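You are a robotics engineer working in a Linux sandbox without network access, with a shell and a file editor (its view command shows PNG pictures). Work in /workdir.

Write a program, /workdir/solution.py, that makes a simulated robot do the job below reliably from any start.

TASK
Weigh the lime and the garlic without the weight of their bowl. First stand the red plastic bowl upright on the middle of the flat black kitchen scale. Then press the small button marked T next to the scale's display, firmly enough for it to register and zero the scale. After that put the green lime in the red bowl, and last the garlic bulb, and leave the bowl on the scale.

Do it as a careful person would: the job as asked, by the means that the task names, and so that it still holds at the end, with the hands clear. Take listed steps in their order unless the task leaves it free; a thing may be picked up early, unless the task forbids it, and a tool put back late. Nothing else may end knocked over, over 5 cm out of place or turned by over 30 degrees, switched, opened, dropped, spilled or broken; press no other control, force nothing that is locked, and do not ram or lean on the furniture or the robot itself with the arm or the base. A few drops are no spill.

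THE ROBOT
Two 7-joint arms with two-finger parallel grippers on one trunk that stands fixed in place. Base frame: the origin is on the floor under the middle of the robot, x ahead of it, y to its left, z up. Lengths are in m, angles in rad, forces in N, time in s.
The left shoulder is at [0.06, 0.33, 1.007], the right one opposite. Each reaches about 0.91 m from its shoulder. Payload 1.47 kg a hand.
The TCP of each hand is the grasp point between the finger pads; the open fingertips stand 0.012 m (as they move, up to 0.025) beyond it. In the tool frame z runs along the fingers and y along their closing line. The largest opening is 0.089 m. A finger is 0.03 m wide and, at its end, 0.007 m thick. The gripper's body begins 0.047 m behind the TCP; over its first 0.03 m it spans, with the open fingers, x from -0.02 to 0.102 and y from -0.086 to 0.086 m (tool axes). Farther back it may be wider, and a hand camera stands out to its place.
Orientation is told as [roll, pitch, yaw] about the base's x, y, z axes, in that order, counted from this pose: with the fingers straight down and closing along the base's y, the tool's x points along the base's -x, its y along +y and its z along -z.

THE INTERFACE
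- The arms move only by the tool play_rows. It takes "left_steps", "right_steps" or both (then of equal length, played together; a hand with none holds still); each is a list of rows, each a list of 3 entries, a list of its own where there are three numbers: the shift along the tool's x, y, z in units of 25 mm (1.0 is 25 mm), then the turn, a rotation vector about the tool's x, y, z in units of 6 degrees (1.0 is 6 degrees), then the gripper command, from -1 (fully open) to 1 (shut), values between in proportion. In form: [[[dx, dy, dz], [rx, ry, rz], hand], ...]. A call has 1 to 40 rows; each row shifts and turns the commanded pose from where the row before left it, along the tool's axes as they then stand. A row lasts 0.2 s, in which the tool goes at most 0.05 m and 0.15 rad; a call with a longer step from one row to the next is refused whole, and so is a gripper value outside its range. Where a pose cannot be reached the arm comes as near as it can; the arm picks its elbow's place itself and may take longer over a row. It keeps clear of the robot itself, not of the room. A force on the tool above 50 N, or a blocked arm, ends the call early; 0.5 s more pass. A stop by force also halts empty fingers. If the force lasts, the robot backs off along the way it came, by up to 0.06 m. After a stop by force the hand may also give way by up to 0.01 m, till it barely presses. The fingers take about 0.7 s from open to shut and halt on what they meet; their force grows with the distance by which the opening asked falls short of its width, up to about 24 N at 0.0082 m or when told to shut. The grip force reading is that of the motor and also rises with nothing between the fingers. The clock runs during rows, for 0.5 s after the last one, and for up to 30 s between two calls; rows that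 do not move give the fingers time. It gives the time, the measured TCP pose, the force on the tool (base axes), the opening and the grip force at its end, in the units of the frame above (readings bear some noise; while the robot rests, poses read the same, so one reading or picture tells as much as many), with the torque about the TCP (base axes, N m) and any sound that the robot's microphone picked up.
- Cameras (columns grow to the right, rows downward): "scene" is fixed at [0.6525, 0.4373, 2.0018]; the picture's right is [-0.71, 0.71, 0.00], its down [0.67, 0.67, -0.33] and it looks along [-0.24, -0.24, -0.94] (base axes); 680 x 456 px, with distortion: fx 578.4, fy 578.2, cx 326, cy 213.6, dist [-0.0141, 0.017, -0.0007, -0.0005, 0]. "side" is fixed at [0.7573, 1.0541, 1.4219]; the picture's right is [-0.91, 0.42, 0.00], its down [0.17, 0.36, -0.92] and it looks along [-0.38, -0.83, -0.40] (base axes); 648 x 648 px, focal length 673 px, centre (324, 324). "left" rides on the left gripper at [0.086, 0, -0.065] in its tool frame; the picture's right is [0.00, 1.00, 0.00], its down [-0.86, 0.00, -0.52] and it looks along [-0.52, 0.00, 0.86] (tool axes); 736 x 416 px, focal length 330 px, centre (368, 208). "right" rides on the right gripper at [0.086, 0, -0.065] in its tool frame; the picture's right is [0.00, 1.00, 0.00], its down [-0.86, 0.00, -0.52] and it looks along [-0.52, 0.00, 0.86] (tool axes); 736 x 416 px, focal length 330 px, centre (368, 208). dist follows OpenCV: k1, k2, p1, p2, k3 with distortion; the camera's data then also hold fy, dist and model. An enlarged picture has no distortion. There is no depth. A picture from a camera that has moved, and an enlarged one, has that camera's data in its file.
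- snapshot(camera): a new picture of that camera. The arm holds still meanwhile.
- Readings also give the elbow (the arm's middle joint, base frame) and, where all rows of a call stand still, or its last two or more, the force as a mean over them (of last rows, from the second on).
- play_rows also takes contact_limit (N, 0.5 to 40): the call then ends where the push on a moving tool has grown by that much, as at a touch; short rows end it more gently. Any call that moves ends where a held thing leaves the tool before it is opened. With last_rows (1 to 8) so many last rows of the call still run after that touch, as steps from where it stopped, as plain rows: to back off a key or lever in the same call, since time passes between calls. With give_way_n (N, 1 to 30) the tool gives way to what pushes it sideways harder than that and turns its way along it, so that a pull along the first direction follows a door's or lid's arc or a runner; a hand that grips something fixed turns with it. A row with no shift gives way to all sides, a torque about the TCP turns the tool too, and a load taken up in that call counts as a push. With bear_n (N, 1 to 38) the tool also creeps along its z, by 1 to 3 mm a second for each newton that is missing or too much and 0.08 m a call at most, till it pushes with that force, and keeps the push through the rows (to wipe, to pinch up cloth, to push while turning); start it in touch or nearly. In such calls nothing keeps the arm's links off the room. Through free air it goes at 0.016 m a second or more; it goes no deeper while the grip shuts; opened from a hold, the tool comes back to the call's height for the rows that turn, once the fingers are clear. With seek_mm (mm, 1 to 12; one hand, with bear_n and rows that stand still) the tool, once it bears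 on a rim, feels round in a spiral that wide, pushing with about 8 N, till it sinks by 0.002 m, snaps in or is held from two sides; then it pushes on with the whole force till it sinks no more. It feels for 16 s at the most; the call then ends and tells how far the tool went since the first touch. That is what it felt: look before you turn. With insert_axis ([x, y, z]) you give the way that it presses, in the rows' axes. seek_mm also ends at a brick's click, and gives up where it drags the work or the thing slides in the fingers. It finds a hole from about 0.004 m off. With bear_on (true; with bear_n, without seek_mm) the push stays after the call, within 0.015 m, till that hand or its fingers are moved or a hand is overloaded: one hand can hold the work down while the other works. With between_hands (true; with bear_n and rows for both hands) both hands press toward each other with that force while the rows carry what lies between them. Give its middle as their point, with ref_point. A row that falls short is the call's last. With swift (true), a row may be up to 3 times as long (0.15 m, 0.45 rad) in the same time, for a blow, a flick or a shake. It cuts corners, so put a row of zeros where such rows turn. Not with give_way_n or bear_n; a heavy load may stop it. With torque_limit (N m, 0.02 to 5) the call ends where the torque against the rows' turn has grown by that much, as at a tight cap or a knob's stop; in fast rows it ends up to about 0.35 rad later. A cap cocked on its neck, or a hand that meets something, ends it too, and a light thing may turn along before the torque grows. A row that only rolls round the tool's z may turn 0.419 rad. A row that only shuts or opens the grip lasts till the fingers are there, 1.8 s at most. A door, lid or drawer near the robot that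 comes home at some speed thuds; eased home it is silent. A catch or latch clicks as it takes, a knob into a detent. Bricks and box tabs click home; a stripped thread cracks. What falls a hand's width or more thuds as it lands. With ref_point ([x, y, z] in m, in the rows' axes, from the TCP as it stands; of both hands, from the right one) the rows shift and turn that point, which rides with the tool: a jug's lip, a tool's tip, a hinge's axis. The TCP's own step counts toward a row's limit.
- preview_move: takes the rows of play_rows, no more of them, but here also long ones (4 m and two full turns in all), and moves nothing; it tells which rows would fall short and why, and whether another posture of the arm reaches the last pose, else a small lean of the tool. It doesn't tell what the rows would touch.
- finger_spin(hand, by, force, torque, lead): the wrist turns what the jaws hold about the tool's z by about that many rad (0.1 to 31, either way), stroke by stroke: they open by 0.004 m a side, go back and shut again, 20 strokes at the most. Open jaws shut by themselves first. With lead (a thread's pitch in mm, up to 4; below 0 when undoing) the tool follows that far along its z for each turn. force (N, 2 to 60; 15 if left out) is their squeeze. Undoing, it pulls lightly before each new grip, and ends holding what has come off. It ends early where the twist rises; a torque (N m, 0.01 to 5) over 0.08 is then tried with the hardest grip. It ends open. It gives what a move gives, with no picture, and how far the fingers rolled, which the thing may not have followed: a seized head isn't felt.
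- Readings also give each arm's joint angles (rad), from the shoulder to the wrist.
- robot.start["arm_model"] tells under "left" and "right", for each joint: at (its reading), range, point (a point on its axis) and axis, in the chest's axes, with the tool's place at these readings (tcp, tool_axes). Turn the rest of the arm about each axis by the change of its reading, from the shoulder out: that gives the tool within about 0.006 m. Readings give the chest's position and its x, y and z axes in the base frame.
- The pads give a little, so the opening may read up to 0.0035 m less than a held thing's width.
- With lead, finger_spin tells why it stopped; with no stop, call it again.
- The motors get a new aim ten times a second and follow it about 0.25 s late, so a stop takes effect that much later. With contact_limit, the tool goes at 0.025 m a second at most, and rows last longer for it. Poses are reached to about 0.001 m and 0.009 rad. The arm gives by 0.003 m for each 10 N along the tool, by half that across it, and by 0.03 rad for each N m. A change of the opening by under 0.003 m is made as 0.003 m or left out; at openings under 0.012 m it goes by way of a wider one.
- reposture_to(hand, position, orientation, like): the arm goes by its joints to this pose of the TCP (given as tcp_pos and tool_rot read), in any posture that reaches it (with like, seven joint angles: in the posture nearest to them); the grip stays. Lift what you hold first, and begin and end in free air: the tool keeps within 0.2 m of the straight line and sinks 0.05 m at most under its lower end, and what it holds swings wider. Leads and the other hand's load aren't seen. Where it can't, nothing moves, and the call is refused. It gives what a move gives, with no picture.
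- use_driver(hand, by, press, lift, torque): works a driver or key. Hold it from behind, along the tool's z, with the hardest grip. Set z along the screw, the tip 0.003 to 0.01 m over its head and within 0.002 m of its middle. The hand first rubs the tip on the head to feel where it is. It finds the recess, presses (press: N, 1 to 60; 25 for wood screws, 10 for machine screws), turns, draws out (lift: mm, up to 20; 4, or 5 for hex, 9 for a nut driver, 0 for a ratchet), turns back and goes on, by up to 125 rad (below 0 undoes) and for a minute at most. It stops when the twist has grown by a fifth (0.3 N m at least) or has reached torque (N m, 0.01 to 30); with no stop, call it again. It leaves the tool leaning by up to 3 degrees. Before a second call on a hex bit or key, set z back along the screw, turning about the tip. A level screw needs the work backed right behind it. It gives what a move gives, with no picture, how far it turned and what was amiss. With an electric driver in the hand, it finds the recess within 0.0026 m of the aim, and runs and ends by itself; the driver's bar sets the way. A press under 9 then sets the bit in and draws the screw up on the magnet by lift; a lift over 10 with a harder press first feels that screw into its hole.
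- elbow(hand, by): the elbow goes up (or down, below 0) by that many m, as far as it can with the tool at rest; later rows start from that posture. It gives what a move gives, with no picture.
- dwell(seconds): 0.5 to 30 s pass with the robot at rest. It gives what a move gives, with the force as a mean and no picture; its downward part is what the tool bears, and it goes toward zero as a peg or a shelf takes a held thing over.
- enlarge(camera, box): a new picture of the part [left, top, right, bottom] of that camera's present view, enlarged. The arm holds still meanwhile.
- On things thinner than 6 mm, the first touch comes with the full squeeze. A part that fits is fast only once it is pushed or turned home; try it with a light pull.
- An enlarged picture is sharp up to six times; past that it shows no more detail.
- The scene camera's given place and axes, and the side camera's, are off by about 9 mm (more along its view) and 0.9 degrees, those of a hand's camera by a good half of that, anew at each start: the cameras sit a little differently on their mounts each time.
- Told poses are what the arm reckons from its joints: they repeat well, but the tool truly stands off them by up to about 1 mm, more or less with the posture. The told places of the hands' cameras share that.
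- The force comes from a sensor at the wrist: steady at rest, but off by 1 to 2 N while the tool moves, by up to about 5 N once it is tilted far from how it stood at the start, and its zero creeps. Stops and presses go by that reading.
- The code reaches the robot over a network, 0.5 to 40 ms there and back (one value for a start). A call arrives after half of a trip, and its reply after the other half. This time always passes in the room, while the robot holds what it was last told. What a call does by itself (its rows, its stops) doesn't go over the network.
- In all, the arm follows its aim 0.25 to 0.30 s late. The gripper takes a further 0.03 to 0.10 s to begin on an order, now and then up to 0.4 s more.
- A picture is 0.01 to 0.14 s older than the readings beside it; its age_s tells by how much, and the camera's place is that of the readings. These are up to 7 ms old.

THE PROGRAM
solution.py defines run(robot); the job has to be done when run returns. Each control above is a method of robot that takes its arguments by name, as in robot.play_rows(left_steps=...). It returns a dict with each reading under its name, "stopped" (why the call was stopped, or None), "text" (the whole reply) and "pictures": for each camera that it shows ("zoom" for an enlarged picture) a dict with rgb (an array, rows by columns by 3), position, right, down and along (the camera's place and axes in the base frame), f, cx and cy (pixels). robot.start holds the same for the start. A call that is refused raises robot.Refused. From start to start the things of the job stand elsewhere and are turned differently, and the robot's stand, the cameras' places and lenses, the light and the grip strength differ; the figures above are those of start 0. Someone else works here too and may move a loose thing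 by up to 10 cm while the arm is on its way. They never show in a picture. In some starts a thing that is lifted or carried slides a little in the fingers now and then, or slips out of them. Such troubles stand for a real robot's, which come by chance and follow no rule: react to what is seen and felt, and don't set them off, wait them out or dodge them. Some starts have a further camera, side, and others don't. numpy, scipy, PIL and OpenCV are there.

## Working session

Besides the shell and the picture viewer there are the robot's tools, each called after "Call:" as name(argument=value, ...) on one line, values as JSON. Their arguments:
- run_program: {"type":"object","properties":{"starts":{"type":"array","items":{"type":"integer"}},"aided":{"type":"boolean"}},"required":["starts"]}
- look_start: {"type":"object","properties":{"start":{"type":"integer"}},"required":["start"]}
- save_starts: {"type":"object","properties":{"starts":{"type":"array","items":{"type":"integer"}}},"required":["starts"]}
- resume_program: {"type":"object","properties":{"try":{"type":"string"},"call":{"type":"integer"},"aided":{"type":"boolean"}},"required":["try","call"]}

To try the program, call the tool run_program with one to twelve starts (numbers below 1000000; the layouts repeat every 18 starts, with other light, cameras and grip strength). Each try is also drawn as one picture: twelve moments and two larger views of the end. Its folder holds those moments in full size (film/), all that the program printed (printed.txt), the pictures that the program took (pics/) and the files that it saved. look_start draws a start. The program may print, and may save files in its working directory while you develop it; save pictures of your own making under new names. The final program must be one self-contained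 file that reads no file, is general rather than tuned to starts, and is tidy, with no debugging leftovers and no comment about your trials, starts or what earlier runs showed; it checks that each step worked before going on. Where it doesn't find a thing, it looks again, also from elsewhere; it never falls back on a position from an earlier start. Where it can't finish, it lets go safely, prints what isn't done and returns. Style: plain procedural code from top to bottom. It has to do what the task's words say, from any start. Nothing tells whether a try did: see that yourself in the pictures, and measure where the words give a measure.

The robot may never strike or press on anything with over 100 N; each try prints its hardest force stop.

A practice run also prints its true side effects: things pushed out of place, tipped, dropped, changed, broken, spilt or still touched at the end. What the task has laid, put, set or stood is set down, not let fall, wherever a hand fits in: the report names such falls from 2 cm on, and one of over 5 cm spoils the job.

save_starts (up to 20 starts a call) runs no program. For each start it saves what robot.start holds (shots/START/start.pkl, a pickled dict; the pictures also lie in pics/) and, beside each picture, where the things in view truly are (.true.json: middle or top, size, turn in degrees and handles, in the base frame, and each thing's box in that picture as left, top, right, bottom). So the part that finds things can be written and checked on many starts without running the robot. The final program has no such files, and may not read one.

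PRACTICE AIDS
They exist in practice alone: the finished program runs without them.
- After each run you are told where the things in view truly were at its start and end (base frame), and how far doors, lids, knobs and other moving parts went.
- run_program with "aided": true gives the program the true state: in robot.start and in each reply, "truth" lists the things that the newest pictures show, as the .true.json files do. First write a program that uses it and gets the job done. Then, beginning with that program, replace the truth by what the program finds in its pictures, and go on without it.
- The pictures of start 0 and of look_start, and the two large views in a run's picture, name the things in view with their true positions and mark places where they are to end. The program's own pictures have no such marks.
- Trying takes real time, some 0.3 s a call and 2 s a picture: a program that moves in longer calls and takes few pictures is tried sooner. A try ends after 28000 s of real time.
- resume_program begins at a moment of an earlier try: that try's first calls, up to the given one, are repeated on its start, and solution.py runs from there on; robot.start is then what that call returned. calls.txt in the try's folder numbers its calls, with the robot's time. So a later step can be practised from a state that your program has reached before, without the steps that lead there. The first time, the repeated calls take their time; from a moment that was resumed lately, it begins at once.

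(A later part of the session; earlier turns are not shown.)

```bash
    if len(signs) != 2 or signs[1].stop - signs[0].start > 135:
        return False
    first = ink[:, signs[0]]
    hole = ndimage.binary_fill_holes(np.pad(first, ((1, 0), (0, 0)), constant_values=True))[1:] & ~first
    heights = [rows.stop - rows.start for rows, _ in ndimage.find_objects(ndimage.label(hole)[0])]
    return max(heights, default=0) > 0.5 * first.any(axis=1).sum()


def changed(job, before, after):
    """Whether something on the counter has moved between two views from the same place."""
    one, two = ([blur(from_above(job, view, view[key], 0.02), 1.5) for key in COLOURS] for view in (before, after))
    light = np.log((one[0] + 0.1) / (two[0] + 0.1))
    differs = (np.abs(light) > 0.3) | (np.abs(one[1] - two[1]) > 0.25) | (np.abs(one[2] - two[2]) > 0.25)
    return cv2.erode(differs[30:].astype(np.uint8), disc(5), borderValue=0).any()
'''
open('/workdir/src/c_find.py','w').write('\n'+s)
s=open('/workdir/src/d_map.py').read()
a=s.index('    run = 15')
s=s[:a].replace('TALL = 0.45','TALL, LAYER = 0.16, 0.004').replace('np.arange(0, 0.24, 0.004)','np.arange(0, TALL + 0.06, LAYER)').replace('map_corner(job) + CELL * np.stack(list(np.indices(MAP_SHAPE)) + [np.zeros(MAP_SHAPE)], axis=-1)','map_cells(job)')+'''    # A gap under an overhang is no top: the space has to stay free for some way up.
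    count = np.cumsum(free, axis=0, dtype=np.int16)
    top = free[:-15] & (count[15:] - count[:-15] >= 13)
    heights = np.where(free.any(axis=0), np.maximum(levels[free.argmax(axis=0)], 0.1), TALL)
    heights = np.where(top.any(axis=0), np.minimum(levels[top.argmax(axis=0)], heights), heights)
    heights[cells[..., 0] < job["edge"] + 0.025] = 0
    return ndimage.median_filter(np.minimum(heights, TALL), 3)


def free_space(job, scene, without=None):
    """Signed distance to the nearest thing for each cell above the counter; what is TALL has no upper end."""
    cells, heights = map_cells(job), scene["heights"].copy()
    scale, bowl = scene["scale"], scene["bowl"]
    foods = {name: scene[name] for name in FOOD if scene[name] is not None}
    radius = apart(cells, bowl["foot"] + bowl["mouth"] * BOWL_HEIGHT)
    heights[radius < BOWL_RADIUS + 0.008] = 0
    for name, middle in foods.items():
        heights[apart(cells, middle) < FOOD[name]["radius"] + 0.005] = 0
    offset = cells - scale["pan"]
    beyond = np.maximum(np.abs(offset @ scale["ahead"] + 0.018) - 0.11, np.abs(offset @ np.cross(scale["ahead"], UP)) - 0.085)
    heights[beyond < 0.01] = np.minimum(heights[beyond < 0.01], 0.03)
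    heights[beyond < 0] = SCALE_HEIGHT
    if without != "bowl":
        wall = (radius > BOWL_PROFILE[0, 1]) & (radius < BOWL_RADIUS + 0.003)
        rise = np.interp(radius[wall] + 0.004, BOWL_PROFILE[:, 1], BOWL_PROFILE[:, 0])
        heights[wall] = bowl["foot"][2] - job["top"] + rise
    for name, middle in foods.items():
        if name != without:
            heights[apart(cells, middle) < FOOD[name]["radius"]] = middle[2] - job["top"] + 0.02
    layers = []
    for level in np.arange(LAYER / 2, TALL, LAYER):
        solid = (heights > max(level, 0.007)).astype(np.uint8)
        outside, inside = (cv2.distanceTransform(mask, cv2.DIST_L2, 5) for mask in (1 - solid, solid))
        layers.append(np.minimum(outside - inside, 50) * CELL)
    flat = np.stack(layers, axis=-1)
    space = flat.copy()
    for up in range(1, 10):
        space[..., up:] = np.minimum(space[..., up:], np.hypot(np.maximum(flat[..., :-up], 0), (up - 0.5) * LAYER))
    return space


def room(job, space, pos, rot, points):
    """For each tool pose, the least distance of the given tool points from the things."""
    places = pos[..., None, :] + points @ np.swapaxes(rot, -1, -2)
    index = np.floor((places - map_corner(job)) / [CELL, CELL, LAYER] + [0.5, 0.5, 0]).astype(int)
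    index = np.clip(index, 0, np.array(space.shape) - 1)
    return space[index[..., 0], index[..., 1], index[..., 2]].min(axis=-1)


def tip_reach(opening):
    """How far the fingertips stand beyond the TCP; they swing forward as they shut."""
    return np.sqrt(0.055 ** 2 - (opening / 2 - 0.009) ** 2) - 0.031


def finger_points(opening):
    half, tip = opening / 2, tip_reach(opening)
    knuckle = [np.interp(opening, [0, 0.05, 0.089], ends) for ends in ([0.051, 0.074, 0.087], [-0.033, -0.048, -0.06])]
    link = np.linspace([half + 0.018, tip - 0.042], knuckle, 5)
    one = np.vstack([choices(np.linspace(-0.016, 0.016, 5), [half + 0.007], tip - np.array([0, 0.012, 0.025, 0.038])).T,
                     choices([-0.016, 0.016], [half], [tip, tip - 0.02]).T,
                     choices([-0.008, 0.008], [half + 0.013], [tip - 0.009, tip - 0.025]).T,
                     np.c_[np.full(5, -0.012), link], np.c_[np.full(5, 0.012), link]])
    return np.vstack([one, one * [1, -1, 1]])


def body_points():
    """The gripper's housing with the box on its back, the camera and the wrist."""
    square = np.array([[x, y] for x in (-1, 0, 1) for y in (-1, -0.5, 0, 0.5, 1) if x or abs(y) == 1])
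    housing = [np.c_[square * [x, y], np.full(len(square), z)]
               for x, y, z in ((0.022, 0.048, -0.047), (0.027, 0.05, -0.075), (0.032, 0.048, -0.11), (0.035, 0.043, -0.15))]
    wrist = [0.045 * heading(np.arange(0, 360, 45.0)) + [0, 0, z] for z in (-0.2, -0.28)]
    box = choices([-0.058], [-0.019, 0, 0.019], [-0.085, -0.13]).T
    camera = [[x, y, z] for x, z in ((0.072, -0.061), (0.094, -0.047), (0.108, -0.069), (0.086, -0.085), (0.055, -0.085))
              for y in (-0.02, 0, 0.02)]
    return np.vstack(housing + wrist + [box, camera])


def hand_room(job, space, pos, rot, opening):
    """The room round the hand in mm, counted up to what is ample; the housing needs more than the fingers."""
    fingers = room(job, space, pos, rot, finger_points(opening))
    body = room(job, space, pos, rot, body_points())
    return 1000 * np.minimum(np.minimum(fingers, 0.7 * body), 0.012)


def route(job, hand, space, pos, rot, load=None):
    """A low way to a pose: the straight one, lifted and drawn back toward the robot where things are near."""
    line, rots = swing(job, hand, pos, rot, 0.025 if load is not None else 0.035)
    order = np.r_[[0] * 8, np.arange(len(line)), [len(line) - 1] * 8]
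    line, rots = line[order], rots[order]
    offsets = choices(np.arange(9) * -0.018, [0], np.arange(11) * 0.018).T.reshape(9, 11, 3)
    points = np.vstack([finger_points(job["now"][hand + "_opening"]), body_points()] + ([] if load is None else [load]))
    swerve = 0.3 * np.hypot(*np.mgrid[-1:2, -1:2])
    totals = [np.where(np.linalg.norm(offsets, axis=-1) == 0, 0, 1e9)]
    for point, axes in zip(line[1:], rots[1:]):
        lack = np.maximum(0.03 - room(job, space, point + offsets, axes, points), 0) * 1000
        cost = lack ** 2 / 20 + strain(job, hand, point + offsets, axes) + offsets @ [-12, 0, 8]
        totals.append(cost + ndimage.grey_erosion(totals[-1], structure=-swerve, mode="nearest"))
    cell, way = np.array([0, 0]), []
    for total in totals[-2::-1]:
        way.append(offsets[tuple(cell)])
        near = np.pad(total, 1, constant_values=1e12)[cell[0]:cell[0] + 3, cell[1]:cell[1] + 3] + swerve
        cell = cell + np.unravel_index(near.argmin(), (3, 3)) - 1
    way = line + np.array([offsets[0, 0]] + way[::-1])
    keep = np.r_[True, np.diff(order) > 0] | np.r_[True, np.abs(np.diff(way, axis=0)).max(axis=1) > 0]
    way, rots = way[keep], rots[keep]
    way[1:-1] = (way[:-2] + 2 * way[1:-1] + way[2:]) / 4
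    return list(zip(way[1:], rots[1:]))
'''
open('/workdir/src/d_map.py','w').write('\n'+s)
E
cat > src/e_plan.py <<'E'


# ---------------------------------------------------------------- choosing poses

WALL_SLOPE = 18.0
HOPELESS = -40.0


def rim_grip(bowl, inward, side):
    """Tool poses that pinch the bowl's wall; inward is the heading from the pinch to the bowl's middle."""
    axes = bowl_axes(bowl)
    pos = bowl["foot"] + (UP * (BOWL_HEIGHT - 0.003) - heading(inward) * (BOWL_RADIUS - 0.002)) @ axes.T
    return pos, axes @ attitude(inward - 90 * side, 0, WALL_SLOPE * side)


def plan_bowl_place(job, hand, space, pan, side):
    """The best pose to stand the bowl on the pan. At the end of its reach the arm tips the bowl a little,
    or leaves it short for the other arm to finish."""
    best = (-np.inf,)
    outward = bearing(job, hand, pan)
    turns = np.arange(-150, 151, 15.0)
    for tip, short in itertools.product((0, 4, 8, 12), (0, 0.006, 0.02, 0.04)):
        mouth = unit(UP - np.tan(np.radians(tip)) * heading(outward))
        foot = pan - short * heading(outward) + UP * BOWL_PROFILE[0, 1] * np.sin(np.radians(tip))
        pos, rot = rim_grip({"foot": foot, "mouth": mouth}, outward + turns, side)
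        score = (hand_room(job, space, pos, rot, 0.03) - strain(job, hand, pos + 0.015 * UP, rot)
                 - np.abs(turns) / 45 - tip / 4 - short * 400)
        if score.max() > best[0]:
            best = (score.max(), pos[score.argmax()], rot[score.argmax()])
    return best


def plan_bowl_grip(job, scene, space):
    """The best hand and pose to take the bowl by its rim, or None."""
    best = {"score": HOPELESS}
    turns = np.arange(-165, 181, 15.0)
    for hand, side in itertools.product(HANDS, (1, -1)):
        pos, rot = rim_grip(scene["bowl"], bearing(job, hand, scene["bowl"]["foot"]) + turns, side)
        above = pos - 0.06 * rot[..., 2]
        score = (np.minimum(hand_room(job, space, pos, rot, 0.036), hand_room(job, space, above, rot, 0.036))
                 - np.maximum(strain(job, hand, pos + 0.02 * UP, rot), strain(job, hand, above, rot))
                 - np.abs(turns) / 30 - failures(job, hand, pos, rot)
                 + plan_bowl_place(job, hand, space, scene["scale"]["pan"], side)[0] + 0.1 * side)
        k = score.argmax()
        if score[k] > best["score"]:
            best = {"score": score[k], "hand": hand, "side": side, "pos": pos[k], "rot": rot[k], "above": above[k]}
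    return best if "hand" in best else None


def failures(job, hand, pos, rot):
    """A cost for poses like those that were tried here in vain."""
    cost = np.zeros(len(pos))
    for old_hand, old_pos, old_rot in job["failed"]:
        alike = ramp(np.linalg.norm(rot - old_rot, axis=(1, 2)), 0.8, 0.2) * (apart(pos, old_pos) < 0.025)
        cost += 8 * alike * (hand == old_hand)
    return cost


def spots_in_bowl(scene, name):
    """Where the food's middle may come to rest in the bowl: to one side, clear of what lies there."""
    foot = scene["bowl"]["foot"]
    around = heading(np.arange(0, 360, 60.0))
    offsets = 0.021 * around
    for other in FOOD:
        if other != name and in_bowl(scene, other):
            offsets = np.vstack([reach * heading(np.arange(0, 360, 20.0)) for reach in (0.02, 0.028, 0.036)])
            merit = np.minimum(apart(foot + offsets, scene[other]), 0.05) - 0.5 * np.linalg.norm(offsets, axis=1)
            offsets = offsets[np.argsort(-merit)[:4]]
    climb = 0.8 * np.maximum(np.linalg.norm(offsets, axis=1, keepdims=True) - 0.024, 0)
    return foot + offsets + UP * (0.006 + FOOD[name]["rest"] + climb)


def spots_on_counter(job, space, name):
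    """Open places on the counter between the shoulders, where one hand can leave food for the other."""
    cells = map_cells(job)
    merit = np.minimum(space[..., 0], 0.05) - 0.1 * apart(cells, np.array([job["edge"] + 0.12, 0, 0]))
    return cells.reshape(-1, 3)[[merit.argmax()]] + UP * FOOD[name]["rest"]


def plan_food_place(job, hand, space, spots, held, opening):
    """The best pose to set food down at one of the spots; held is its middle in the tool's axes."""
    spot, yaw, tilt = choices(range(len(spots)), np.arange(-150, 151, 15), (0, 12, 24, 32, 40))
    spots = spots[spot.astype(int)]
    outward = bearing(job, hand, spots)
    rot = turn(np.cross(heading(outward), UP) * np.radians(tilt)[:, None]) @ attitude(outward + yaw, 0, 0)
    pos = spots - rot @ held
    above = pos + 0.03 * UP - 0.035 * rot[..., 2]
    dip = -((finger_points(opening) - held) @ np.swapaxes(rot, 1, 2))[..., 2].min(axis=1)
    score = (np.minimum(hand_room(job, space, pos, rot, opening), hand_room(job, space, above, rot, opening))
             - np.maximum(strain(job, hand, pos + 0.02 * UP, rot), strain(job, hand, above, rot))
             - tilt / 12 - np.abs(yaw) / 200 - 1000 * np.maximum(dip - 0.019, 0))
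    return score, pos, rot, above


def plan_food_grip(job, scene, space, name):
    """The best hand and pose to take the food, or None."""
    middle, width = scene[name], 2 * FOOD[name]["radius"]
    yaw, pitch, roll = choices(np.arange(0, 360, 7.5), (-16, -8, 0, 10, 20, 30, 40), (-14, -7, 0, 7, 14))
    rot = attitude(yaw, pitch, roll)
    # The fingertips go as far past the food's middle as what it lies on allows.
    corner = 0.016 * np.abs(rot[:, 2, 0]) + (width / 2 + 0.008) * np.abs(rot[:, 2, 1])
    depth = np.minimum((FOOD[name]["rest"] - 0.003 - corner) / -rot[:, 2, 2], 0.015)
    pos = middle - rot[..., 2] * (tip_reach(width) - depth)[:, None]
    merit = (-np.abs(pitch) / 20 - np.abs(roll) / 10 - 600 * np.maximum(0.011 - depth, 0) - 100 * (depth < 0.004))
    relays = {hand: plan_food_place(job, hand, space, spots_in_bowl(scene, name), np.array([0, 0, 0.008]),
                                    width + 0.012)[0].max() for hand in HANDS}
    best = {"score": HOPELESS}
    for opening, cramp in ((width + 0.028, 0), (width + 0.02, 1.5), (width + 0.013, 4)):
        clear = np.min([hand_room(job, space, pos - back * rot[..., 2], rot, opening) for back in (0, 0.03, 0.06)], axis=0)
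        above = pos - 0.06 * rot[..., 2]
        for hand in HANDS:
            score = (merit + clear + np.minimum(clear - 4, 0) - cramp - failures(job, hand, pos, rot)
                     - np.maximum(strain(job, hand, pos, rot), strain(job, hand, above, rot))
                     + (0.3 * relays[hand] if relays[hand] > -3 else -8))
            k = score.argmax()
            if score[k] > best["score"]:
                best = {"score": score[k], "hand": hand, "pos": pos[k], "rot": rot[k], "above": above[k],
                        "opening": opening, "relay": relays[hand] <= -3}
    return best if "hand" in best else None
E
cat > src/f_steps.py <<'E'


# ---------------------------------------------------------------- looking over the counter

# Poses of the left and right hand: past the counter's edge, y, above the counter, yaw, pitch, roll.
REST = ((-0.07, 0.42, 0.27, -10, 50, 0), (-0.07, -0.40, 0.27, 15, 50, 0))
SWEEP = (((0.10, 0.12, 0.28, -5, 35, 0), (0.11, -0.38, 0.21, 0, 32, 22)),
         ((0.11, 0.30, 0.28, 15, 30, 0), (0.11, -0.18, 0.28, 25, 30, 0)),
         ((0.11, 0.52, 0.21, 0, 32, -22), (0.11, 0.00, 0.28, 10, 35, 0)),
         ((-0.02, 0.22, 0.23, -15, 48, 0), (-0.02, -0.16, 0.23, -5, 48, 0)))
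WIDER_SWEEP = (((0.10, 0.05, 0.31, -10, 52, 0), (0.10, -0.42, 0.31, -5, 48, 0)),
               ((0.10, 0.24, 0.33, 0, 52, 0), (0.10, -0.26, 0.33, 0, 52, 0)),
               ((0.10, 0.60, 0.31, 10, 48, 0), (0.10, -0.07, 0.31, 10, 52, 0)))


def station_pose(job, station):
    return np.array([job["edge"], 0, job["top"]]) + station[:3], attitude(*station[3:])


def look_from(job, poses):
    """Takes both hands to their poses and a picture with each."""
    rows = {hand: rows_through(job, hand, list(zip(*swing(job, hand, *pose, 0.04)))[1:], 0.045) + [still_row(job, hand)]
            for hand, pose in zip(HANDS, poses)}
    play(job, rows)
    return [look(job, hand) for hand in HANDS]


def sweep(job, stations):
    return [view for pair in stations for view in look_from(job, [station_pose(job, station) for station in pair])]


def measure_counter(job):
    """Finds the counter from in front of it; tells whether that worked."""
    for ahead, pitch in ((0.34, 50), (0.38, 60)):
        rounds = [look_from(job, [(shoulder(job, hand) + [ahead, side * out, 0.2], attitude(0, pitch, 0))
                                  for hand, side in zip(HANDS, (1, -1))]) for out in (-0.05, 0.05)]
        counter = find_counter(list(zip(*rounds)))
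        if counter:
            job["top"], job["edge"] = counter
            return True
    return False


def survey(job, needed=()):
    """Where everything is now, or None if the bowl, the scale or a needed food cannot be found."""
    job["opening"] = dict.fromkeys(HANDS, 0.0)
    stations = SWEEP
    for tries_left in (3, 2, 1, 0):
        views = sweep(job, (REST, *stations, REST))
        if "joints" not in job:
            if not calibrate(job, views[2:]):
                stations = SWEEP + WIDER_SWEEP
                continue
            job["joints"] = {hand: job["now"][hand + "_joint angles"] for hand in HANDS}
        if tries_left and any(changed(job, before, after) for before, after in zip(views[:2], views[-2:])):
            continue
        views = views[2:]
        scene = {"bowl": find_bowl(job, views), "scale": find_scale(job, views)}
        scene.update({name: find_food(job, views, name) for name in FOOD})
        missing = [name for name in ("bowl", "scale", *needed) if scene[name] is None]
        if not missing:
            foods = {name: scene[name] for name in FOOD if scene[name] is not None}
            for name, middle in foods.items():
                if middle[2] < job["top"] + FOOD[name]["rest"] + 0.006:
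                    middle[2] = job["top"] + FOOD[name]["rest"]
            return {**scene, "heights": clutter_heights(job, views, foods)}
        print("Not in sight:", ", ".join(missing))
        if stations != SWEEP:
            break
        stations = SWEEP + WIDER_SWEEP
    return None


def on_middle(scene, tolerance):
    bowl, pan = scene["bowl"], scene["scale"]["pan"]
    return apart(bowl["foot"], pan) < tolerance and abs(bowl["foot"][2] - pan[2]) < 0.008 and bowl["mouth"][2] > 0.99


def in_bowl(scene, name):
    foot = scene["bowl"]["foot"]
    return scene[name] is not None and apart(scene[name], foot) < 0.058 and 0.01 < scene[name][2] - foot[2] < 0.075


# ---------------------------------------------------------------- the steps

def withdraw(job, hand, space):
    """Takes an empty hand back to its rest, and its elbow back up if that has wandered."""
    pos, rot = station_pose(job, REST[HANDS.index(hand)])
    move(job, hand, route(job, hand, space, pos, rot))
    wandered = np.abs(np.subtract(job["now"][hand + "_joint angles"], job["joints"][hand])).max() > 0.5
    if wandered and np.linalg.norm(tool_pose(job, hand)[0] - pos) < 0.08:
        try:
            note(job, job["robot"].reposture_to(
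                hand=hand, position=pos.tolist(), like=job["joints"][hand],
                orientation=Rotation.from_matrix(rot @ FINGERS_DOWN).as_euler("xyz").tolist()))
        except job["robot"].Refused:
            note(job, job["robot"].elbow(hand=hand, by=0.1))


def back_out(job, hand, distance):
    pos, rot = tool_pose(job, hand)
    return move(job, hand, [(pos - distance * rot[:, 2], rot)], step=0.02)


def lower(job, hand, pos, rot):
    """Lowers a load till it touches, which is expected at the given pose; tells whether it came near that."""
    for _ in range(3):
        before = tool_pose(job, hand)[0][2]
        way = [(pos + 0.012 * UP, rot)] if before > pos[2] + 0.014 else []
        move(job, hand, way + [(pos - 0.012 * UP, rot)], step=0.004, contact_limit=3)
        height = tool_pose(job, hand)[0][2]
        if height < pos[2] + 0.005 or before - height < 0.002:
            break
    return np.linalg.norm(tool_pose(job, hand)[0] - pos) < 0.03


def carry_bowl(job, scene):
    """One try at taking the bowl to the middle of the pan; False if there is no way to try."""
    space, crowded = free_space(job, scene, "bowl"), free_space(job, scene)
    bowl, scale = scene["bowl"], scene["scale"]
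    plan = plan_bowl_grip(job, scene, space) if bowl["mouth"][2] > 0.6 else None
    if plan is None:
        return False
    hand, pos, rot = plan["hand"], plan["pos"], plan["rot"]
    job["opening"][hand] = 0.036
    arrived = move(job, hand, route(job, hand, crowded, plan["above"], rot))
    shift = bowl_shift(look(job, hand), bowl)
    if shift is not None and np.linalg.norm(shift) > 0.008:
        withdraw(job, hand, crowded)
        return True
    if not (arrived and shift is not None and move(job, hand, [(pos, rot)], contact_limit=5)
            and 0.001 < set_opening(job, hand, 0.0) < 0.014):
        job["failed"].append((hand, pos, rot))
        set_opening(job, hand, 0.036)
        back_out(job, hand, 0.06)
        withdraw(job, hand, crowded)
        return True

    rings = np.vstack([radius * heading(np.arange(0, 360, 15.0)) + height * UP
                       for height, radius in [(0, 0.02), *BOWL_PROFILE[[0, 2, 4, 7]]]])
    load = (bowl["foot"] + rings @ bowl_axes(bowl).T - pos) @ rot
    _, goal, goal_rot = plan_bowl_place(job, hand, space, scale["pan"], plan["side"])
    move(job, hand, [(pos + 0.02 * UP, rot)], step=0.01)
    hover = goal + 0.03 * UP - 0.012 * heading(bearing(job, hand, goal))
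    if job["now"][hand + "_opening"] > 0.001:
        move(job, hand, route(job, hand, space, hover, goal_rot, load))
    if job["now"][hand + "_opening"] > 0.001:
        look(job, "left"), look(job, "right")
        lower(job, hand, goal, goal_rot)
        set_opening(job, hand, 0.016)
        set_opening(job, hand, 0.03)
        back_out(job, hand, 0.06)
        crowded = free_space(job, {**scene, "bowl": {"foot": scale["pan"], "mouth": UP}})
    withdraw(job, hand, crowded)
    return True


def press_tare(job, scene):
    """Presses T, harder each time, till the display reads zero; tells whether it does."""
    space, scale = free_space(job, scene), scene["scale"]
    hand = min(HANDS, key=lambda side: apart(shoulder(job, side), scale["button"]))
    over_button = UP * (0.003 + tip_reach(0.0))
    turns = np.arange(-135, 136, 15.0)
    rots = attitude(bearing(job, hand, scale["button"]) + turns, 0, 0)
    pos = scale["button"] + over_button
    upper = np.vstack([body_points(), [point for point in finger_points(0.0) if point[2] < -0.01]])
    score = 1000 * np.minimum(room(job, space, pos, rots, upper), 0.02) - strain(job, hand, pos, rots) - np.abs(turns) / 90
    rot = rots[score.argmax()]
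    outward = bearing(job, hand, scale["display"])
    reading = (scale["display"] - 0.07 * heading(outward) + 0.12 * UP, attitude(outward, 32, 0))
    job["opening"][hand] = 0.0
    pressed = zero = False
    for force in (10, 20, 30, 38, None):
        move(job, hand, route(job, hand, space, *reading))
        view = look(job, hand)
        seen, shift = find_scale(job, [view]), bowl_shift(view, scene["bowl"])
        if seen is None or shift is None or apart(seen["button"], scale["button"]) > 0.008 or np.linalg.norm(shift) > 0.008:
            break
        zero = pressed and shows_zero(view, seen)
        pos = seen["button"] + over_button
        if zero or force is None or not move(job, hand, route(job, hand, space, pos + 0.06 * UP, rot)):
            break
        move(job, hand, [(pos + 0.008 * UP, rot)], contact_limit=4)
        if tool_pose(job, hand)[0][2] < pos[2] + 0.012:
            move(job, hand, [(pos - 0.006 * UP, rot)], step=0.002, contact_limit=3)
            play(job, {hand: [still_row(job, hand)] * 6}, bear_n=force)
            pressed = True
        back_out(job, hand, 0.07)
    withdraw(job, hand, space)
    return zero


def carry_food(job, scene, name):
    """One try at taking the food into the bowl; False if there is no way to try."""
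    space, crowded = free_space(job, scene, name), free_space(job, scene)
    plan = plan_food_grip(job, scene, space, name)
    if plan is None:
        return False
    hand, pos, rot, middle = plan["hand"], plan["pos"], plan["rot"], scene[name]
    job["opening"][hand] = plan["opening"]
    arrived = move(job, hand, route(job, hand, crowded, plan["above"], rot))
    view = look(job, hand)
    line = sight(view, name, middle)
    there = line is not None and np.linalg.norm(np.cross(line, middle - view["pos"])) < 0.008
    if not (arrived and there and move(job, hand, [(pos, rot)], contact_limit=5)
            and 0.028 < set_opening(job, hand, 0.0) < 0.056):
        job["failed"].append((hand, pos, rot))
        set_opening(job, hand, plan["opening"])
        move(job, hand, [(plan["above"], rot)], step=0.02)
        withdraw(job, hand, crowded)
        return True

    width = job["now"][hand + "_opening"]
    held = (middle - pos) @ rot
    load = held + FOOD[name]["radius"] * unit(choices(*[(-1, 0, 1)] * 3).T)
    spots = spots_on_counter(job, space, name) if plan["relay"] else spots_in_bowl(scene, name)
    score, goals, goal_rots, hovers = plan_food_place(job, hand, space, spots, held, width + 0.012)
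    k = np.argmax(score - 0.7 * np.abs(posture(job, hand, goals, goal_rots)[1] - posture(job, hand, pos, rot)[1]))
    move(job, hand, [(plan["above"], rot)], step=0.015)
    look(job, hand)
    if job["now"][hand + "_opening"] > 0.02:
        move(job, hand, route(job, hand, space, hovers[k], goal_rots[k], load))
    if job["now"][hand + "_opening"] > 0.02:
        look(job, hand)
        lower(job, hand, goals[k], goal_rots[k])
        set_opening(job, hand, width + 0.012)
        move(job, hand, [(hovers[k] - 0.02 * goal_rots[k][:, 2], goal_rots[k])], step=0.015)
    withdraw(job, hand, space)
    return True


def weigh(job):
    """Does the steps in their order, each till a new look shows it done; returns what is left undone."""
    steps = ["stand the bowl on the scale", "zero the scale", "put the lime in the bowl", "put the garlic in the bowl"]
    scene = survey(job) if measure_counter(job) else None
    for _ in range(5):
        if scene is None or on_middle(scene, 0.012) or not carry_bowl(job, scene):
            break
        scene = survey(job)
    if scene is None or not on_middle(scene, 0.02):
        return steps
    if not press_tare(job, scene):
        return steps[1:]
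    scene = survey(job, ["lime"])
    for done, name in enumerate(FOOD, 2):
        for _ in range(6):
            if scene is None or in_bowl(scene, name) or not carry_food(job, scene, name):
                break
            scene = survey(job, FOOD)
        if scene is None or not in_bowl(scene, name):
            return steps[done:]
    return []


def run(robot):
    job = {"robot": robot, "now": dict(robot.start), "opening": dict.fromkeys(HANDS, 0.0),
           "mount": dict.fromkeys(HANDS, np.zeros(6)), "failed": []}
    undone = weigh(job)
    print("Not done: " + "; ".join(undone) if undone else "The lime and the garlic are in the bowl on the zeroed scale.")
E
cat > src/z_debug.py <<'E'


import pickle as _pk, time as _tm
_LOG = []; _TXT = []
def _say(*a):
    _TXT.append(' '.join(str(x) for x in a))
def _short(v):
    if isinstance(v, dict): return '{' + ', '.join(f'{k}:{_short(x)}' for k, x in v.items() if k not in ('heights','display','button')) + '}'
    if isinstance(v, np.ndarray) and v.shape == (3, 3):
        y, p, r = Rotation.from_matrix(v @ FINGERS_DOWN).as_euler("ZYX", degrees=True); return 'ypr(%d,%d,%d)' % (round(y % 360 - 180), round(p), round(-r))
    if isinstance(v, np.ndarray): return str(np.round(v.astype(float), 4).tolist()) if v.size < 8 else 'arr'
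    if isinstance(v, (tuple, list)): return '(' + ','.join(map(_short, v)) + ')'
    if isinstance(v, (float, np.floating)): return '%.4g' % v
    return str(v)
def _wrap(name):
    f = globals()[name]
    def g(*a, **k):
        n = len(_LOG); r = f(*a, **k)
        _say(name, *[x for x in a if isinstance(x, str)], f'[pics {n}:{len(_LOG)}]', '->', _short(r)); return r
    globals()[name] = g
for _n in 'survey plan_bowl_grip plan_food_grip bowl_shift food_shift held_bowl shows_zero lower calibrate carry_bowl carry_food press_tare'.split():
    if _n in globals(): _wrap(_n)
_changed = changed
def changed(*a):
    r = _changed(*a)
    if r: _say('CHANGED')
    return r
_look = look
def look(job, hand):
    r = job["robot"].snapshot(camera=hand); _LOG.append((hand, r['pictures'][hand], r.get('truth'), {k: v for k, v in job['now'].items() if k not in ('pictures', 'truth', 'text')})); _J[0] = job
    return remount(as_view(r["pictures"][hand], hand), job["mount"][hand])
_J = [None]
_play = play
def play(job, rows, **o):
    r = _play(job, rows, **o); n = job['now']
    if len(rows) == 1 or r:
        h = list(rows)[0]; p, R = tool_pose(job, h)
        _say('  ', n['t'], h[0], len(rows[h]), o or '', _short(p), _short(R), 'j', np.round(n[h + '_joint angles'], 1)[[0, 2, 6]], 'F', n[h + '_contact_force'], 'w', n[h + '_opening'], ('STOP ' + r[:110]) if r else '')
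    return r
_run = run
def run(robot):
    try: _run(robot)
    finally:
        open('trace.txt', 'w').write('\n'.join(_TXT) + '\n')
        _pk.dump((_LOG, {k: v for k, v in _J[0].items() if k not in ('robot', 'now')}, {k: v for k, v in robot.start.items() if k != 'pictures'}), open('log.pkl', 'wb'))
E
cat > build.sh <<'E'
cd /workdir; cat src/[a-x]_*.py > solution.py; [ "$1" = final ] || cat src/z_debug.py >> solution.py; python3 -c "import solution"
E
sh build.sh
cat > t6.py <<'E'
from dev import *
exec(open('src/z_debug.py').read().split('def _wrap')[0])
for run in sorted(glob.glob('runs/005*')):
    job,A,B,T=loadc(run);t=time.time();job['failed']=[];job['opening']={'left':0,'right':0}
    scene={"bowl": find_bowl(job,B), "scale": find_scale(job,B)};foods={n:find_food(job,B,n) for n in FOOD};scene.update(foods)
    for n in FOOD: scene[n][2]=job['top']+FOOD[n]['rest']
    scene['heights']=clutter_heights(job,B,foods);t1=time.time()
    sp=free_space(job,scene,'bowl');p=plan_bowl_grip(job,scene,sp);print(run[-7:],_short(p),_short(plan_bowl_place(job,p['hand'],sp,scene['scale']['pan'],p['side'])))
    r=route(job,p['hand'],sp,p['above'],p['rot']);t2=time.time()
    scene['heights'][apart(map_cells(job),scene['bowl']['foot'])<0.1]=0
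    scene['bowl']={'foot':scene['scale']['pan'],'mouth':UP}
    for n in FOOD:
        sp=free_space(job,scene,n);p=plan_food_grip(job,scene,sp,n)
        ts=free_space(job,{**scene,'heights':np.minimum(true_heights(job,T,['plastic bowl','lime','garlic bulb']),TALL)},n)
        print('   ',n,_short({k:v for k,v in p.items() if k!='above'}),'true',room(job,ts,p['pos'],p['rot'],finger_points(p['opening'])).round(3),room(job,ts,p['pos'],p['rot'],body_points()).round(3))
        scene['heights'][apart(map_cells(job),scene[n])<0.03]=0;scene[n]=scene['scale']['pan']+[0.02,0,0.027]
    print('    times',t1-t,t2-t1,time.time()-t2)
E
python3 t6.py
```

```text
start18 {score:21.79, hand:left, side:-1, pos:[0.532, 0.3971, 0.959], rot:ypr(116,1,-18), above:[0.5154, 0.388, 1.0159]} (12,[0.59, -0.1275, 0.9776],ypr(49,0,-18))
    lime {score:4.641, hand:right, pos:[0.6029, 0.1075, 0.9349], rot:ypr(75,30,-7), opening:0.075, relay:False} true 0.002 0.03
    garlic {score:3.5, hand:left, pos:[0.6184, 0.0118, 0.9295], rot:ypr(0,10,0), opening:0.072, relay:True} true 0.024 0.03
    times 1.3676631450653076 0.49116039276123047 2.2178633213043213
start21 {score:20.09, hand:left, side:1, pos:[0.5239, 0.3288, 0.9587], rot:ypr(-90,-1,18), above:[0.5054, 0.3274, 1.0158]} (7.987,[0.5775, -0.2342, 0.9714],ypr(-121,2,26))
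    lime {score:12.6, hand:right, pos:[0.6429, -0.1234, 0.9288], rot:ypr(105,0,0), opening:0.075, relay:False} true 0.026 0.037
    garlic {score:1.117, hand:left, pos:[0.6083, -0.0259, 0.9282], rot:ypr(180,-8,0), opening:0.072, relay:True} true 0.014 0.039
    times 1.2333736419677734 0.46112918853759766 2.150120258331299
start22 {score:23.1, hand:left, side:1, pos:[0.4749, 0.3285, 0.9585], rot:ypr(-90,0,18), above:[0.4564, 0.3281, 1.0155]} (11,[0.546, -0.2198, 0.9741],ypr(-139,0,22))
    lime {score:11.6, hand:right, pos:[0.5747, -0.0619, 0.93], rot:ypr(0,20,0), opening:0.075, relay:False} true 0.016 0.016
    garlic {score:2.953, hand:right, pos:[0.6446, -0.1492, 0.9297], rot:ypr(98,0,-7), opening:0.072, relay:True} true 0.026 0.021
    times 1.2804932594299316 0.4447956085205078 2.1316232681274414
start23 {score:24.1, hand:left, side:1, pos:[0.497, 0.4198, 0.9596], rot:ypr(-78,-2,17), above:[0.4801, 0.4147, 1.017]} (12,[0.5893, -0.1287, 0.9771],ypr(-131,0,18))
    lime {score:8.218, hand:right, pos:[0.6243, 0.1508, 0.9333], rot:ypr(172,-16,-7), opening:0.075, relay:False} true 0.012 0.023
    garlic {score:2.883, hand:right, pos:[0.671, -0.0573, 0.93], rot:ypr(90,0,-7), opening:0.072, relay:True} true 0.02 0.018
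    times 1.1823863983154297 0.4663679599761963 2.095555305480957
start28 {score:19.35, hand:left, side:1, pos:[0.5347, 0.3291, 0.9605], rot:ypr(-90,-1,17), above:[0.5171, 0.3278, 1.0178]} (7.252,[0.6364, -0.2201, 0.9686],ypr(-134,0,30))
    lime {score:6.424, hand:right, pos:[0.677, 0.0494, 0.9337], rot:ypr(172,-16,-7), opening:0.075, relay:False} true 0.01 0.022
    garlic {score:0.9607, hand:right, pos:[0.733, -0.1507, 0.9305], rot:ypr(90,0,-7), opening:0.072, relay:True} true 0.03 0.021
    times 1.1598005294799805 0.44910359382629395 2.1073825359344482
start30 {score:21.4, hand:left, side:1, pos:[0.5736, 0.3729, 0.9583], rot:ypr(-85,0,17), above:[0.556, 0.371, 1.0156]} (9.3,[0.6347, -0.1735, 0.9697],ypr(-131,0,26))
    lime {score:11.39, hand:right, pos:[0.7022, -0.071, 0.9274], rot:ypr(52,10,0), opening:0.075, relay:False} true 0.02 0.014
    garlic {score:0.6131, hand:right, pos:[0.6621, 0.0103, 0.9284], rot:ypr(172,-16,0), opening:0.072, relay:True} true 0.024 0.027
    times 1.2996089458465576 0.4351840019226074 2.1106090545654297
start35 {score:24.1, hand:left, side:1, pos:[0.4469, 0.4084, 0.9585], rot:ypr(-78,-1,17), above:[0.43, 0.4034, 1.0158]} (12,[0.5425, -0.1276, 0.976],ypr(-133,0,18))
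    lime {score:7.089, hand:right, pos:[0.5575, 0.0947, 0.928], rot:ypr(172,-8,0), opening:0.075, relay:False} true 0.014 0.035
    garlic {score:4, hand:right, pos:[0.5961, -0.027, 0.9255], rot:ypr(105,0,0), opening:0.072, relay:True} true 0.03 0.032
    times 1.1965909004211426 0.4456191062927246 2.2159509658813477
start42 {score:23.1, hand:left, side:1, pos:[0.4902, 0.3739, 0.9582], rot:ypr(-84,-1,17), above:[0.4728, 0.3706, 1.0156]} (11,[0.5899, -0.1746, 0.973],ypr(-134,0,22))
    lime {score:2.141, hand:left, pos:[0.6771, 0.2196, 0.9278], rot:ypr(128,0,0), opening:0.075, relay:True} true 0.011 0.014
    garlic {score:0.8781, hand:right, pos:[0.6773, -0.063, 0.931], rot:ypr(105,10,-7), opening:0.072, relay:True} true 0.014 0.025
    times 1.4042232036590576 0.4725158214569092 2.2373411655426025
```

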